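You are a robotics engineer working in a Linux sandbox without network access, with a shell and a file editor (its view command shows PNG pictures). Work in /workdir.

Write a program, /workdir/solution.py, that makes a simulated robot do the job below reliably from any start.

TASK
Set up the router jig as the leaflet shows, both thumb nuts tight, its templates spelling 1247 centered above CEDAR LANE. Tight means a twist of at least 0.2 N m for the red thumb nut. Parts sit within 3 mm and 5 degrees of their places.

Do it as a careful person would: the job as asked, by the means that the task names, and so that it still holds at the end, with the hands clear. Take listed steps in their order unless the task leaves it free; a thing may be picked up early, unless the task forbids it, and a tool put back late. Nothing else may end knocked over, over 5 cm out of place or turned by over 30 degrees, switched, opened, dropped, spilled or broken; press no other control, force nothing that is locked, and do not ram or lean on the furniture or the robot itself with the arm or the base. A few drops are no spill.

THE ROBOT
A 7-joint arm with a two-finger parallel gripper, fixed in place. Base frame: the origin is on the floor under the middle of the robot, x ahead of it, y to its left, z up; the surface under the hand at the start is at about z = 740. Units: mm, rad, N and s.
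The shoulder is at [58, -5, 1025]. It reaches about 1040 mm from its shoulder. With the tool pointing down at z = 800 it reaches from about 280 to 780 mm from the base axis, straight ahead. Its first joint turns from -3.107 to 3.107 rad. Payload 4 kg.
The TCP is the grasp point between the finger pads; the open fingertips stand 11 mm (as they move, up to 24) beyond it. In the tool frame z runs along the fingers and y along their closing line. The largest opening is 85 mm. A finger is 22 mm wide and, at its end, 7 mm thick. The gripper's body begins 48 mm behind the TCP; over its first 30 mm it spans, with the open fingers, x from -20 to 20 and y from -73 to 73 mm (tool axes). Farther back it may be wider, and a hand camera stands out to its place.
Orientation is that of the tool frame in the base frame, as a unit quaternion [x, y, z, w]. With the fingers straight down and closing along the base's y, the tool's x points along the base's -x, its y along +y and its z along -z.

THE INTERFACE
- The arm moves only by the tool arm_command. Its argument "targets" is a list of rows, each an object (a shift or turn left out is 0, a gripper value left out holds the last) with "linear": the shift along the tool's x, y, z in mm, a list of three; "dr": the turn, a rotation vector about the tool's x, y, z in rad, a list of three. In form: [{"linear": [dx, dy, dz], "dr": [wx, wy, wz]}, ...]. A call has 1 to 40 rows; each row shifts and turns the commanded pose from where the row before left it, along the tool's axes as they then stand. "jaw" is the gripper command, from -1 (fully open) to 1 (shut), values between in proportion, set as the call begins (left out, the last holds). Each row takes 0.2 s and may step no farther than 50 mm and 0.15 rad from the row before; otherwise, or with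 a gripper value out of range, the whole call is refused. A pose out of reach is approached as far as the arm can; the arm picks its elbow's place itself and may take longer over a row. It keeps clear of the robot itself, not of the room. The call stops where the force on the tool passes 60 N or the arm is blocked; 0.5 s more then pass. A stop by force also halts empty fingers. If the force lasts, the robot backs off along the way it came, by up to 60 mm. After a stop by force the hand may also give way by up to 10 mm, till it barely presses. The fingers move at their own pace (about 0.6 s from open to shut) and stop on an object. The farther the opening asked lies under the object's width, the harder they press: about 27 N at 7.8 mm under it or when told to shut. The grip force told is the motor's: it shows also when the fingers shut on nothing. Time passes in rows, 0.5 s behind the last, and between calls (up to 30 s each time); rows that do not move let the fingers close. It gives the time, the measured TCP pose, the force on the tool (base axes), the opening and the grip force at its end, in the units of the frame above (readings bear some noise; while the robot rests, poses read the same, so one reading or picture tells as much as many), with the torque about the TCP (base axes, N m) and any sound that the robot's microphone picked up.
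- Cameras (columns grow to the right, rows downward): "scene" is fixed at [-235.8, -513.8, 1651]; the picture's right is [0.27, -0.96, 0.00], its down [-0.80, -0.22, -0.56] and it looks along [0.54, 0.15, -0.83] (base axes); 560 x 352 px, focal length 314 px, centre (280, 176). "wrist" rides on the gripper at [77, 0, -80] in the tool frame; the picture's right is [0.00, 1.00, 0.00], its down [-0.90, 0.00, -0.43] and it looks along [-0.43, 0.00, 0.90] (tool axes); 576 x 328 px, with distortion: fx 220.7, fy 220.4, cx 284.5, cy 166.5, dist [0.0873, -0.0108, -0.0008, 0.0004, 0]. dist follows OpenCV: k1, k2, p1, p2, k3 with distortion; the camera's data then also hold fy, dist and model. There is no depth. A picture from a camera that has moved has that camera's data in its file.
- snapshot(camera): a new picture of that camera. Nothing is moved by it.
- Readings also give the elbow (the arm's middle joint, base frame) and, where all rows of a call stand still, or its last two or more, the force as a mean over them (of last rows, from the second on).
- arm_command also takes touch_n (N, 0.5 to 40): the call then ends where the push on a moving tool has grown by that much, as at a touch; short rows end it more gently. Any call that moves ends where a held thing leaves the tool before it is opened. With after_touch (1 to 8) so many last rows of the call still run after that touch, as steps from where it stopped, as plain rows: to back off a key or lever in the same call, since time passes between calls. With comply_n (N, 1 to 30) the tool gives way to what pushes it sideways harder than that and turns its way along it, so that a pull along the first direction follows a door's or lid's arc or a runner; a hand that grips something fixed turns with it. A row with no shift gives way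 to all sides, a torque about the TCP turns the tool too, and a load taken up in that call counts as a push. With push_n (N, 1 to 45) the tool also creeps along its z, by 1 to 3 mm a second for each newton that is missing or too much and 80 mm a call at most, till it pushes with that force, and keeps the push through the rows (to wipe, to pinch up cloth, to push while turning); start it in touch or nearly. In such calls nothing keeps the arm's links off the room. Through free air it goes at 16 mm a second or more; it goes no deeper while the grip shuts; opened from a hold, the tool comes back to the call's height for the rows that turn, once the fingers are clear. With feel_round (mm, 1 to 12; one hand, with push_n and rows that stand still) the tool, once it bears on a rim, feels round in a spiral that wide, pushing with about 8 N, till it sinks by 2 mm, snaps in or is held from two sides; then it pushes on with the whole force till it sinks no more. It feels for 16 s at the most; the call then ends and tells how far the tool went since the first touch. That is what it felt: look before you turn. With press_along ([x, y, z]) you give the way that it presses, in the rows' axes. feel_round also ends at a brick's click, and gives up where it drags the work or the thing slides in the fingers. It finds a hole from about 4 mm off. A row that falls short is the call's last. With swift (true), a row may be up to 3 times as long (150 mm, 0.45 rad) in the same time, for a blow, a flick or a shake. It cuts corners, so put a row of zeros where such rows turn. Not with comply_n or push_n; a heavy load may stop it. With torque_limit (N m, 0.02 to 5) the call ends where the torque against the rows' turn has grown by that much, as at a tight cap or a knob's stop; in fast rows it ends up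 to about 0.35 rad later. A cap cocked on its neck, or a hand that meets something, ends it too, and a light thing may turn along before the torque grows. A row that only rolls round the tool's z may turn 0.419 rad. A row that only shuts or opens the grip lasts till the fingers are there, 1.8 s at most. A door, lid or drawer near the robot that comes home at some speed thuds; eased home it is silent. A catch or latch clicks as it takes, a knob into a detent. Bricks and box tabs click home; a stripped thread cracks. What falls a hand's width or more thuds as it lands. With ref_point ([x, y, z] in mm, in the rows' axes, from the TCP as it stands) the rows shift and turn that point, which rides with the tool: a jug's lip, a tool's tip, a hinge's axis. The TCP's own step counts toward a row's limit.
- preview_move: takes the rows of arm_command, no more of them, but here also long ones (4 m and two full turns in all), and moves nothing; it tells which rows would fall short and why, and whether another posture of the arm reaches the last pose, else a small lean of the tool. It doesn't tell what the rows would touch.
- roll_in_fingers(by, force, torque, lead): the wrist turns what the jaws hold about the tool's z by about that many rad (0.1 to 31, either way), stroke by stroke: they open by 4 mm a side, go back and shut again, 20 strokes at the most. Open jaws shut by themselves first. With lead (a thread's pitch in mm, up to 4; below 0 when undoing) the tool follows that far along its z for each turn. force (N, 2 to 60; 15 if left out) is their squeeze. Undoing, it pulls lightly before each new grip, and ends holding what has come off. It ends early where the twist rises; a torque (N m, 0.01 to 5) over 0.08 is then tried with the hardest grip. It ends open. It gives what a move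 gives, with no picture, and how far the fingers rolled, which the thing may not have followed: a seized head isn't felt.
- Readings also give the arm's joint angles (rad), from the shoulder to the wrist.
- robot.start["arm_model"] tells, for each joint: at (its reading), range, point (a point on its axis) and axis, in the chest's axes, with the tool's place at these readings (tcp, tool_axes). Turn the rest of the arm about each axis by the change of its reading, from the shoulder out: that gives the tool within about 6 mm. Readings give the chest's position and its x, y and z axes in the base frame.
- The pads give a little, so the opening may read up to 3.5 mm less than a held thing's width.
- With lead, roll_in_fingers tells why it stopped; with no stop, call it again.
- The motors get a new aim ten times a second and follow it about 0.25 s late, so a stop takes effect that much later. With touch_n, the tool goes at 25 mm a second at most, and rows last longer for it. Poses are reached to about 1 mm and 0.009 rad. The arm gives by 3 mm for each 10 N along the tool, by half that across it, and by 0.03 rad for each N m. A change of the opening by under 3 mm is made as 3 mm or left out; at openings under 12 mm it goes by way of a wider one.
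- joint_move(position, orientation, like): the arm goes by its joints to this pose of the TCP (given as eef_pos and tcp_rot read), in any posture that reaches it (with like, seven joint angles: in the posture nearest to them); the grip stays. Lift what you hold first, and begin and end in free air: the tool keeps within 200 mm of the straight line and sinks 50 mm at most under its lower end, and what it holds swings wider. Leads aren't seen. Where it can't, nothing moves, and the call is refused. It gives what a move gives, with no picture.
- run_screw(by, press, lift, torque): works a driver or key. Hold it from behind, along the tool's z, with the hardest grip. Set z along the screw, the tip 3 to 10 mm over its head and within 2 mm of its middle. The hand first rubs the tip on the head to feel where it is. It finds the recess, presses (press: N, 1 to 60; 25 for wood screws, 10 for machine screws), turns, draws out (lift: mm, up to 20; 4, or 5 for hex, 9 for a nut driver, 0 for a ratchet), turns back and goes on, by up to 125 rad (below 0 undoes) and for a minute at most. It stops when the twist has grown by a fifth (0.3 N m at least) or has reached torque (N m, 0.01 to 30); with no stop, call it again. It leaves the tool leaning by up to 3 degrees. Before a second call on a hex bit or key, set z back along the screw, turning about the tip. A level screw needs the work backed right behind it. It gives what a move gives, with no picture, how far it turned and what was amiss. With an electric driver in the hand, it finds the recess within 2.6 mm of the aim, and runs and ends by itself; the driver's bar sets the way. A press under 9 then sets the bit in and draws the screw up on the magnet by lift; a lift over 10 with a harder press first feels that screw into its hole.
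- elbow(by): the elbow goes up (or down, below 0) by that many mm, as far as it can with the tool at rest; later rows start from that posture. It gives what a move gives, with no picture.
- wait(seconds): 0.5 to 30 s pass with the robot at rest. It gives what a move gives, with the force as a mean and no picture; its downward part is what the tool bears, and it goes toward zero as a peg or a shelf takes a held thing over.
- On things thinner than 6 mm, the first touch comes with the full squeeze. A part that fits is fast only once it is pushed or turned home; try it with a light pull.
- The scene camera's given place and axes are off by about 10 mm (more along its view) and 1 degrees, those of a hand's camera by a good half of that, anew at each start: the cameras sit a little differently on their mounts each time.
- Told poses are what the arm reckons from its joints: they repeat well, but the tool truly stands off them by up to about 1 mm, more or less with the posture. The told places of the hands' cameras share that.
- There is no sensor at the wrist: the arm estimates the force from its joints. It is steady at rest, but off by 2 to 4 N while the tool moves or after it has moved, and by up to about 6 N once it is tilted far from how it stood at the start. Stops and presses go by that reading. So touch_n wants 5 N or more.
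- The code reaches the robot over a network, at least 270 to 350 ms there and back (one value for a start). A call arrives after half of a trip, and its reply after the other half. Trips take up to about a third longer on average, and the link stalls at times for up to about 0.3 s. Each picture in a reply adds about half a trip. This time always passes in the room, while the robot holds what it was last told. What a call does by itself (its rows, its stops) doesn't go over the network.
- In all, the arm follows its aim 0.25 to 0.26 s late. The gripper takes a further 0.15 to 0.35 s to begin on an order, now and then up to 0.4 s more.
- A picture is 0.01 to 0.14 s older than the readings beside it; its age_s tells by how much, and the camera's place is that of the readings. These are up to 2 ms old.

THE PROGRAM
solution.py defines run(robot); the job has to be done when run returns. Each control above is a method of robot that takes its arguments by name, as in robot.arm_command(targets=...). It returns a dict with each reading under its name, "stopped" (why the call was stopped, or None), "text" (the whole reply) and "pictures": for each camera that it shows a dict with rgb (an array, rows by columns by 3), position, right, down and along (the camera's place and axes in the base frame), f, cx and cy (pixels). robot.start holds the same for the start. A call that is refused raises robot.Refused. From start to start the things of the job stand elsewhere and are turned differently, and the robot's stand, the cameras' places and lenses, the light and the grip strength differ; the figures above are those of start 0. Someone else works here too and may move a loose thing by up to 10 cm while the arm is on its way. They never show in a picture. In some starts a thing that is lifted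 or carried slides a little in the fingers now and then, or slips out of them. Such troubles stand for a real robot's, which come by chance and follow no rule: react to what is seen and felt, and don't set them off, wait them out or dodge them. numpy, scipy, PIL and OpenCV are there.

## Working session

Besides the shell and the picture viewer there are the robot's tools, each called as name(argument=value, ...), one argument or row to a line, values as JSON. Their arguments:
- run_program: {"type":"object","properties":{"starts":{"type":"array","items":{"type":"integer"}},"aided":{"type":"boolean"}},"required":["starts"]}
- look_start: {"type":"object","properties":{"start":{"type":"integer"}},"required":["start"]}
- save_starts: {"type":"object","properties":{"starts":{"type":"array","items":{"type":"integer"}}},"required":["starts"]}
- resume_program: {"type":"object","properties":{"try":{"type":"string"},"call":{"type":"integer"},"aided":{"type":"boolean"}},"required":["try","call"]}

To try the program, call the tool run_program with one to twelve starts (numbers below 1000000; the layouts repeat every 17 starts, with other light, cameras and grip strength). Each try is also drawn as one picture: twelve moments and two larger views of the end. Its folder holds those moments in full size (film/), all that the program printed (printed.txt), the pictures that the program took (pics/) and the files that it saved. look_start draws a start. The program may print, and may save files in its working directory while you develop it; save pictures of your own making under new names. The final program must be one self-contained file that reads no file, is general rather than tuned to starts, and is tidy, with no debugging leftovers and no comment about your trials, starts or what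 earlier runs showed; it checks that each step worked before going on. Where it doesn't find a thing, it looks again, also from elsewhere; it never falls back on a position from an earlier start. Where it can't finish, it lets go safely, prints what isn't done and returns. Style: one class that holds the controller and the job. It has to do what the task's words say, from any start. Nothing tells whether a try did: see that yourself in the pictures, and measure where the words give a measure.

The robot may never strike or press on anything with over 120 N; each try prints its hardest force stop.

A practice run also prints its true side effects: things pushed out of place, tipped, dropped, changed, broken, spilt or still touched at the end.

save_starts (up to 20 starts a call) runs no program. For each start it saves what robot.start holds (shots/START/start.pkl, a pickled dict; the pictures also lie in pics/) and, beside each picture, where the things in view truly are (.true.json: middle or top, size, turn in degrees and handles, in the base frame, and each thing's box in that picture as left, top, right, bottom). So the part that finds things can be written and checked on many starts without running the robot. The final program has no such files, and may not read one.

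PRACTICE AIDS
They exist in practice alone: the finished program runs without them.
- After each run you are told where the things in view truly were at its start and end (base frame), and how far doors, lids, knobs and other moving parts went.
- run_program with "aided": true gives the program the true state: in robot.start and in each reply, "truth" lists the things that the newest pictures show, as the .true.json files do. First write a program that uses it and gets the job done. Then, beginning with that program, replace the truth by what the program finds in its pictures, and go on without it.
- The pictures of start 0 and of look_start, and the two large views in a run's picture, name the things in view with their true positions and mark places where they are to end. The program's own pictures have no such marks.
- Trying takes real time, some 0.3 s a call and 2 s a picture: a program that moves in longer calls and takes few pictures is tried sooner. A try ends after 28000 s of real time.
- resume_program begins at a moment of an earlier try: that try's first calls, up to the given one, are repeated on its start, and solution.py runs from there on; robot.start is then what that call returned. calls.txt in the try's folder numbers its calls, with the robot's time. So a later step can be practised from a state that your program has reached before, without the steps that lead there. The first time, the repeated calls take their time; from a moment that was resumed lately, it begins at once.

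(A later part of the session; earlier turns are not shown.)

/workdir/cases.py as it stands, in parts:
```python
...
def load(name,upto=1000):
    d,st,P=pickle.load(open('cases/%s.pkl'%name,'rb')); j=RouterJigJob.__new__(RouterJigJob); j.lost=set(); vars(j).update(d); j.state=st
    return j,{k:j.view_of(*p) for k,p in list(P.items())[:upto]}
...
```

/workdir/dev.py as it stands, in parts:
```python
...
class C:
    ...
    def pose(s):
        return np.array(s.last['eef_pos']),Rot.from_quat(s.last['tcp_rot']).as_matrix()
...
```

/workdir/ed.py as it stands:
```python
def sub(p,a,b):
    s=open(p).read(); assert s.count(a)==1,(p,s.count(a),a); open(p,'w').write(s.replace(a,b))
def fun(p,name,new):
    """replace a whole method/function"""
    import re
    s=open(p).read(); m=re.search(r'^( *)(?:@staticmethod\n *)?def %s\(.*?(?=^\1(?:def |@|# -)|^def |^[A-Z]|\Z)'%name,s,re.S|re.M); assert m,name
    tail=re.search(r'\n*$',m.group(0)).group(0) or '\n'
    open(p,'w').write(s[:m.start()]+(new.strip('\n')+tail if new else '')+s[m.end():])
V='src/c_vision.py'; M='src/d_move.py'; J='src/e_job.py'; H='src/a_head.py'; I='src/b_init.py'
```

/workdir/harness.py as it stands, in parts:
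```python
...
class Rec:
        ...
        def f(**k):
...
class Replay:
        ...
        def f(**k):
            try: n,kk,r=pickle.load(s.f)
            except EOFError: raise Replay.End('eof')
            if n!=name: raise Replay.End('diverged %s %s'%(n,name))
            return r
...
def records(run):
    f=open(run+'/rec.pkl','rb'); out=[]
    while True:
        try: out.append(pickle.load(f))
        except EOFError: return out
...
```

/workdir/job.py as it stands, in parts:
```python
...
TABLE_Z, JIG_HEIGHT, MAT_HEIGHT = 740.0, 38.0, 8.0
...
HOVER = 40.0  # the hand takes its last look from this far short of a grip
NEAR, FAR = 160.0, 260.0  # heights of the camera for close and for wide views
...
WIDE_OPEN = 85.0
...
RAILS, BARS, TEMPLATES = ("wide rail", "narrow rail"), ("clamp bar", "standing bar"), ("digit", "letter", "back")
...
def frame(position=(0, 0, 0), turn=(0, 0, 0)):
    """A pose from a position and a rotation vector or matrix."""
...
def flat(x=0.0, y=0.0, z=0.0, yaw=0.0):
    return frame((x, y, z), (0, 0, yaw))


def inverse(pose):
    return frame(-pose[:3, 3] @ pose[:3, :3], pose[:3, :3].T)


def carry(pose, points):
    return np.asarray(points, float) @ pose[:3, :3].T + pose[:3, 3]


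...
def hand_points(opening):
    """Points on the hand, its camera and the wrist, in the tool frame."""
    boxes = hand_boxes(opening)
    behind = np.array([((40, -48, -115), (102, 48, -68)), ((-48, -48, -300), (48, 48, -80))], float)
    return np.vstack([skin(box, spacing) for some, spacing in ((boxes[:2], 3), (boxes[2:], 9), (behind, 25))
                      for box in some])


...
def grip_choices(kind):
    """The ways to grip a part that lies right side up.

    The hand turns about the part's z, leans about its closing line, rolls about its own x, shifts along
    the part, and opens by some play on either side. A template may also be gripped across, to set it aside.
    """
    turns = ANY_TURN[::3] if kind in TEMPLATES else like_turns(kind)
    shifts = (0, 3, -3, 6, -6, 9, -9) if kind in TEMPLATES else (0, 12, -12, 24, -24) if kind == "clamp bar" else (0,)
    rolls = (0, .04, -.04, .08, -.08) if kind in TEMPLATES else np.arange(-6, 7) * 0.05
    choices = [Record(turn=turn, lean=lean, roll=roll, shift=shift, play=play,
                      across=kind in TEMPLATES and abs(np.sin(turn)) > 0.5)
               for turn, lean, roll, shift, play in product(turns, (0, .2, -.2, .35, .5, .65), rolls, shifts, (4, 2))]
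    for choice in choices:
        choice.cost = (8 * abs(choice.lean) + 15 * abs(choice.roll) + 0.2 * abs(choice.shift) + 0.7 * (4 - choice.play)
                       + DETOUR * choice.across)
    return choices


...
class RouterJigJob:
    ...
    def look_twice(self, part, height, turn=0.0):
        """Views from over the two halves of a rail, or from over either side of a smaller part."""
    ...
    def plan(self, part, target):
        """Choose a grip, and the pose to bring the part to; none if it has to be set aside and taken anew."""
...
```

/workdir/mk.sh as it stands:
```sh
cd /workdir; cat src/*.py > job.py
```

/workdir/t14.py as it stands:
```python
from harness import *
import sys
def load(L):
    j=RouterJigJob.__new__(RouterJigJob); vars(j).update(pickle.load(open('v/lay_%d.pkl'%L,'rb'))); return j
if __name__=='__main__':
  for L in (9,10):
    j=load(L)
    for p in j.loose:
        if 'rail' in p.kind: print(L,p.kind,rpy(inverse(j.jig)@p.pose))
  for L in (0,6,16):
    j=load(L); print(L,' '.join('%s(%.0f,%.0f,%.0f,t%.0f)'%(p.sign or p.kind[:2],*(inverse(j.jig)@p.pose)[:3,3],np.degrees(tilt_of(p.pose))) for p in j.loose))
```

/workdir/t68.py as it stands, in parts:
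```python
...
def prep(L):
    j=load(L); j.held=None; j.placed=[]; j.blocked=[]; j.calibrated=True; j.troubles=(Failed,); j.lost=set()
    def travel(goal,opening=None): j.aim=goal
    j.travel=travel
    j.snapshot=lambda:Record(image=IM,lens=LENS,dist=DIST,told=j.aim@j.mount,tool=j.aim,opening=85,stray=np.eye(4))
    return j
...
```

View /workdir/v/a.png

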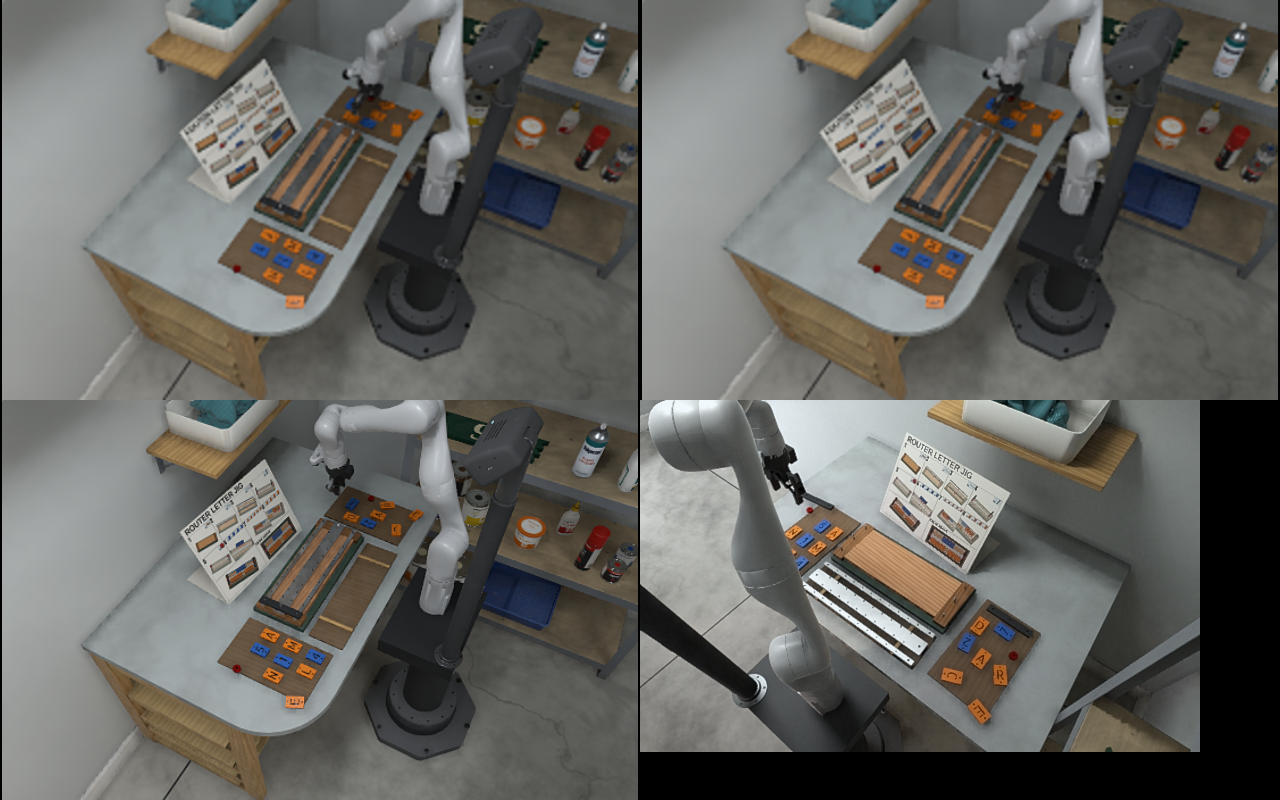

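```bash
cd /workdir; cat > t76.py <<'E'
from harness import *
import glob,sys
for d in sorted(glob.glob('runs/035_start*')+glob.glob('runs/058_start*')+glob.glob('runs/043_start*')):
    ck=sorted(int(f.split('_')[-1][:-4]) for f in glob.glob(d+'/ck_*.pkl'))
    if len(ck)<2: continue
    jig=pickle.load(open(d+'/ck_%d.pkl'%ck[1],'rb'))['jig']; out=[]
    for n,(name,k,r) in enumerate(records(d)):
        if name!='snapshot' and n>1:
            P=carry(inverse(jig)@frame(r['eef_pos'],Rotation.from_quat(r['tcp_rot']).as_matrix()),hand_points(85)); P=P[P[:,2]>250]
            if len(P): out.append((int(P[:,1].max()),int(P[P[:,1].argmax(),0]),int(P[P[:,1].argmax(),2]),n))
    print(d[5:],'L%d'%(int(d[-3:])%17),sorted(out)[::-1][:2])
E
python t76.py
```

```text
035_start434 L9 [(173, 277, 306, 192), (173, 273, 331, 187)]
035_start435 L10 [(204, 151, 357, 114), (178, 301, 332, 177)]
035_start436 L11 [(249, -307, 309, 206), (242, -312, 288, 208)]
035_start437 L12 [(241, 367, 362, 165), (201, -218, 346, 122)]
035_start438 L13 [(216, -252, 344, 574), (211, -165, 359, 129)]
035_start439 L14 [(167, 332, 320, 160), (166, 336, 297, 162)]
035_start440 L15 [(201, 237, 344, 178), (187, -210, 308, 153)]
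035_start441 L16 [(181, 210, 312, 174), (179, 221, 293, 176)]
035_start442 L0 [(137, 288, 267, 165), (135, -188, 257, 134)]
035_start443 L1 [(211, -154, 358, 93), (211, -154, 358, 92)]
035_start444 L2 [(133, -368, 370, 149), (133, -369, 363, 147)]
035_start445 L3 [(219, 210, 344, 148), (191, 325, 325, 153)]
043_start323 L0 [(205, 63, 374, 119), (148, 407, 317, 257)]
043_start324 L1 [(144, -61, 372, 251), (144, -61, 372, 250)]
043_start325 L2 [(172, 158, 344, 378), (167, -157, 413, 355)]
043_start326 L3 [(223, 263, 303, 161), (218, 268, 282, 163)]
043_start327 L4 [(243, 333, 276, 425), (240, 332, 330, 424)]
043_start328 L5 [(217, 156, 356, 107), (190, 262, 344, 323)]
043_start329 L6 [(212, 68, 354, 99), (189, 257, 343, 438)]
043_start330 L7 [(150, -394, 263, 147), (148, -144, 344, 219)]
043_start331 L8 [(176, 195, 466, 534), (176, 195, 401, 532)]
043_start332 L9 [(209, 64, 360, 102), (173, 276, 307, 180)]
058_start215 L11 [(242, -306, 312, 200), (235, -310, 290, 202)]
058_start216 L12 [(203, -301, 291, 163), (196, -213, 346, 171)]
058_start217 L13 [(228, -48, 318, 200), (209, -135, 318, 202)]
058_start218 L14 [(185, 282, 349, 225), (185, 281, 345, 226)]
058_start219 L15 [(203, -62, 269, 324), (185, -210, 293, 150)]
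058_start220 L16 [(182, 208, 311, 208), (180, 220, 291, 210)]
058_start221 L0 [(205, 160, 357, 125), (164, -245, 257, 173)]
058_start222 L1 [(275, -226, 307, 168), (273, -222, 290, 195)]
058_start223 L2 [(161, -251, 254, 144), (160, 356, 305, 191)]
058_start224 L3 [(221, 261, 304, 180), (219, 212, 344, 175)]
```

```bash
cd /workdir; cat > e4.py <<'E'
from ed import *
sub(H,'''else (0, 12, -12, 24, -24) if kind == "clamp bar" else (0,)''','''else range(-48, 49, 12) if kind == "clamp bar" else (0,)''')
E
python e4.py; sh mk.sh; cat > t77.py <<'E'
from t68 import *
import time
def lim(j,Y):
    def near(pose):
        x, y, z = carry(inverse(j.jig) @ pose, hand_points(WIDE_OPEN)).T
        return np.any((np.abs(x) < 260) & (y > 120 + 0.65 * (z + JIG_HEIGHT))) or np.any((y>Y)&(z>200))
    j.near_leaflet=near
for L in range(17):
    j=prep(L); bars=sorted([p for p in j.loose if p.kind=='clamp bar'],key=lambda p:(inverse(j.jig)@p.pose)[0,3]); out=[]
    j.loose=[p for p in j.loose if p.kind not in RAILS]; j.placed=[Record(kind=k,sign=None,pose=j.jig@flat(0,y,11)) for k,y in (('wide rail',0),('narrow rail',60),('narrow rail',-60))]
    for p,x in zip(bars,(-205,205)):
        r=[]
        for Y in (999,225):
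            lim(j,Y); j.aim=j.look_twice(p,NEAR)[-1].tool; t=time.time()
            w=j.plan(p,j.jig@flat(x,0,21,np.pi/2)); T=inverse(j.jig)@p.pose@w.hold@frame((0,0,-HOVER)); P=carry(T,hand_points(85))
            r.append('c%.1f d%.1f%s s%.0f y%.0f'%(w.cost,w.depth,'A' if w.target is None else '',carry(w.hold,(0,0,24))[0],P[P[:,2]>200,1].max()))
        out.append(r[0] if r[0]==r[1] else r[0]+' => '+r[1])
    print(L,' | '.join(out),'%.1fs'%(time.time()-t))
E
python t77.py
```

```text
0 c0.4 d8.5 s0 y112 => c0.5 d8.5 s0 y112 | c0.4 d8.5 s0 y115 => c0.5 d8.5 s0 y115 0.2s
1 c2.9 d8.5 s0 y124 | c0.4 d8.5 s0 y113 0.2s
2 c0.4 d8.5 s0 y112 | c2.2 d8.5 s-0 y105 0.3s
3 c1.6 d7.1 s0 y165 | c16.3 d4.0A s-0 y224 3.0s
4 c0.4 d8.5 s0 y122 => c0.5 d8.5 s0 y122 | c0.4 d8.5 s0 y113 0.2s
5 c0.4 d8.5 s0 y112 | c3.0 d8.5 s-0 y81 0.4s
6 c0.3 d8.5 s0 y131 | c0.4 d8.5 s0 y93 => c0.5 d8.5 s0 y93 0.2s
7 c2.2 d8.5 s-0 y147 => c1.9 d8.5 s-0 y147 | c2.0 d8.5 s-0 y107 => c2.1 d8.5 s-0 y107 0.3s
8 c2.0 d8.5 s0 y132 | c0.4 d8.5 s0 y133 0.2s
9 c0.4 d8.5 s0 y111 | c3.0 d7.0 s-0 y173 0.3s
10 c1.8 d8.5 s-0 y143 | c5.3 d6.4 s-0 y184 => c5.4 d6.4 s-0 y184 0.4s
11 c4.8 d5.0 s0 y258 => c5.9 d5.0 s0 y213 | c0.4 d8.5 s0 y120 0.2s
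12 c0.5 d8.5 s0 y140 | c0.6 d8.5 s0 y113 => c0.5 d8.5 s0 y113 0.2s
13 c3.1 d8.5 s0 y108 | c0.4 d8.5 s0 y112 0.2s
14 c0.6 d8.5 s0 y112 | c2.4 d7.0 s-0 y131 0.3s
15 c8.5 d7.0 s0 y187 => c8.4 d7.0 s0 y187 | c18.8 d4.1A s-0 y218 6.5s
16 c4.9 d8.5 s0 y112 => c4.8 d8.5 s0 y112 | c2.2 d8.5 s-0 y154 => c2.6 d8.5 s-0 y154 0.3s
```

```bash
cd /workdir; ls; cat mk.sh; cat ed.py; grep -n "def near_leaflet" -A22 src/d_move.py; grep -n "def plan" -A75 src/e_job.py
```

```text
__pycache__
again.py
an.py
cal1.pkl
cal1.py
cal2.py
cases
cases.py
chk.py
dev.py
dev_stub.py
e1.py
e2.py
e3.py
e4.py
ed.py
final_034.py
geo.py
glyphs.pkl
harness.py
job.py
job_v1.py
job_v2.py
job_v3.py
job_v4.py
job_v7.py
job_v8.py
lg.sh
lv.sh
m1.py
m2.py
m3.py
m4.py
many.py
mk.sh
mkset.py
p1.py
p2.py
p3.py
p4.py
pics
res.sh
runs
sc.py
sheet.py
shots
show.py
sm.sh
solution.py
src
src_v1
src_v2
src_v3
src_v4
src_v5
src_v6
src_v8
start0
stress.py
stress2.py
stress3.py
stress4.py
stress5.py
sv.py
t1.py
t10.py
t11.py
t12.py
t13.py
t14.py
t15.py
t16.py
t17.py
t18.py
t19.py
t2.py
t20.py
t21.py
t22.py
t23.py
t24.py
t25.py
t26.py
t27.py
t28.py
t29.py
t3.py
t30.py
t31.py
t32.py
t33.py
t34.py
t35.py
t36.py
t37.py
t38.py
t39.py
t4.py
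t40.py
t41.py
t42.py
t43.py
t44.py
t45.py
t46.py
t47.py
t48.py
t49.py
t5.py
t50.py
t51.py
t52.py
t53.py
t54.py
t55.py
t56.py
t57.py
t58.py
t59.py
t6.py
t60.py
t61.py
t62.py
t63.py
t64.py
t65.py
t66.py
t67.py
t68.py
t69.py
t7.py
t70.py
t71.py
t72.py
t73.py
t74.py
t75.py
t76.py
t77.py
t8.py
t9.py
tl.py
v
cd /workdir; cat src/*.py > job.py
def sub(p,a,b):
    s=open(p).read(); assert s.count(a)==1,(p,s.count(a),a); open(p,'w').write(s.replace(a,b))
def fun(p,name,new):
    """replace a whole method/function"""
    import re
    s=open(p).read(); m=re.search(r'^( *)(?:@staticmethod\n *)?def %s\(.*?(?=^\1(?:def |@|# -)|^def |^[A-Z]|\Z)'%name,s,re.S|re.M); assert m,name
    tail=re.search(r'\n*$',m.group(0)).group(0) or '\n'
    open(p,'w').write(s[:m.start()]+(new.strip('\n')+tail if new else '')+s[m.end():])
V='src/c_vision.py'; M='src/d_move.py'; J='src/e_job.py'; H='src/a_head.py'; I='src/b_init.py'
42:    def near_leaflet(self, pose):
43-        x, y, z = carry(inverse(self.jig) @ pose, hand_points(WIDE_OPEN)).T
44-        return np.any((np.abs(x) < 260) & (y > 120 + 0.65 * (z + JIG_HEIGHT)))
45-
46-    def overhang(self, pose, opening=WIDE_OPEN):
47-        """How far the hand reaches out past the ends of the bench."""
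48-        return max(0.0, np.abs(carry(inverse(self.jig) @ pose, hand_points(opening))[:, 0]).max() - SPAN)
49-
50-    def within_reach(self, pose):
51-        return not self.near_leaflet(pose) and self.posture(pose)[1] > 0.06
52-
53-    def follow(self, poses, **options):
54-        """Move the tool through the poses, a row each; gives why it stopped, if it did."""
55-        for first in range(0, len(poses), 40):
56-            rows = []
57-            for pose in poses[first:first + 40]:
58-                step = inverse(self.aim) @ pose
59-                rows.append({"linear": step[:3, 3].tolist(), "dr": turn_of(step).tolist()})
60-                self.aim = frame(pose[:3, 3], squared_up(pose[:3, :3].T))
61-            stopped = self.call("arm_command", targets=rows, **options)
62-            if stopped or gap(self.aim, self.tool()) > 8:
63-                self.aim = self.tool()
64-                return stopped or "the arm fell short"
26:    def plan(self, part, target):
27-        """Choose a grip, and the pose to bring the part to; none if it has to be set aside and taken anew."""
28-        places = [target @ flat(yaw=turn) for turn in like_turns(part.kind)]
29-        others = [other for other in self.loose + self.placed if other is not part and gap(other.pose, part.pose) < 350]
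30-        best = Record(cost=np.inf)
31-        for way in sorted(ways_to_grip(part), key=lambda way: way.cost):
32-            if way.cost > best.cost:
33-                break
34-            tool = part.pose @ way.hold
35-            failures = sum(3 if gap(tool, tried) + 15 * norm(tool[:3, 2] - tried[:3, 2]) < 4 else 1
36-                           for tried in self.blocked if gap(tool, tried) < 30 and abs(tool[:3, 1] @ tried[:3, 1]) > 0.9)
37-            way.cost += (0.8 * (GRIP_DEPTH - way.depth) + 0.25 * self.wrist_turn(self.aim, tool)
38-                         + 0.2 * self.overhang(tool @ frame((0, 0, -HOVER)), way.opening) + 5 * failures)
39-            if way.cost > best.cost or way.depth < 3:
40-                continue
41-            way.cost += 3 * max(0.0, 2 - self.room(carry(tool, hand_points(way.opening)), others))
42-            if way.cost < best.cost and self.within_reach(tool) and self.within_reach(tool @ frame((0, 0, -HOVER))):
43-                extra, way.target = (0.0, None) if way.aside else self.best_end(part, way, places, self.placed)
44-                way.cost += extra + 4 * max(0.0, 0.25 - self.posture(tool)[1])
45-                best = min(best, way, key=lambda option: option.cost)
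46-        if best.cost == np.inf:
47-            raise Failed("the arm does not reach it")
48-        return best
49-
50-    # ---------------------------------------------------------------------------- handling a part
51-
52-    def find(self, step):
53-        """The nearest loose part for a step; if none is known the bench is searched, and again from elsewhere."""
54-        def known():
55-            return [part for part in self.loose if (part.sign or part.kind) == (step.sign or step.kind)]
56-
57-        views, stops = [], [(x, y + shift, -20, height, heading)
58-                            for shift, height, heading in ((0, FAR, np.pi / 2), (-40, 200, 0))
59-                            for y, way in ((-150, 1), (30, -1), (-280, 1)) for x in way * np.linspace(-480, 480, 9)]
60-        while stops and not known():
61-            self.lost.add(step.sign or step.kind)
62-            with suppress(*self.troubles):
63-                views = views[-4 * (step.kind in RAILS) or len(views):] + [self.look_over(*stops.pop(0))]
64-                self.note(views)
65-        return min(known(), key=lambda part: gap(part.pose, self.jig @ step.place), default=None)
66-
67-    def shows(self, part, fitted, view):
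68-        """Whether it is the part that has been fitted."""
69-        if part.kind == "clamp bar":  # any long edge may pass for one of its own
70-            shaped = fitted.score > 0.7 if standing(part.kind, fitted.pose) else fitted.shares[HOLE] > 0.3
71-            ended = self.end_contrasts(fitted.pose, view).max() > 0.2
72-            return fitted.shares[HOLE] > 0.75 or fitted.sure and shaped and ended
73-        return fitted.sure and (not part.sign or self.read_glyph(part.kind, fitted.pose, view)[1] == part.sign)
74-
75-    def locate(self, part):
76-        """Measure a loose part from two sides, and its neighbours with it; if it is gone, see where it has got to."""
77-        for height, turn in ((NEAR, 0), (NEAR + 30, np.pi / 2)):
78-            views = self.look_twice(part, height, turn)
79-            fitted = self.recount(part.kind, self.measure(part.kind, part.pose, views), views)
80-            if self.shows(part, fitted, views[-1]):
81-                part.pose = fitted.pose
82-                self.note(views, part.pose[2, 3])
83-                self.loose = [other for other in self.loose
84-                              if not (self.alike(other, part) and other.sign == part.sign)] + [part]
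85-                return
86-        self.loose = [other for other in self.loose if other is not part]
87-        self.look_around(part)
88-        raise Failed("it is no longer where it was")
89-
90-    def check_place(self, step):
91-        """See whether a part has fallen onto its pegs, which fill its holes and so hide it from a search."""
92-        part = Record(kind=step.kind, sign=step.sign, pose=self.jig @ step.place)
93-        if step.kind != "thumb nut" and not any(self.alike(other, part) for other in self.loose):
94-            views = self.look_twice(part, NEAR)
95-            fitted = self.measure(part.kind, part.pose, views)
96-            part.pose = fitted.pose
97-            if self.shows(part, fitted, views[-1]) and self.colour_share(part.kind, part.pose, views) > 0.8:
98-                self.loose.append(part)
99-
100-    def approach(self, part, way):
101-        """Bring the open fingers round a part, after a last look at it."""
```

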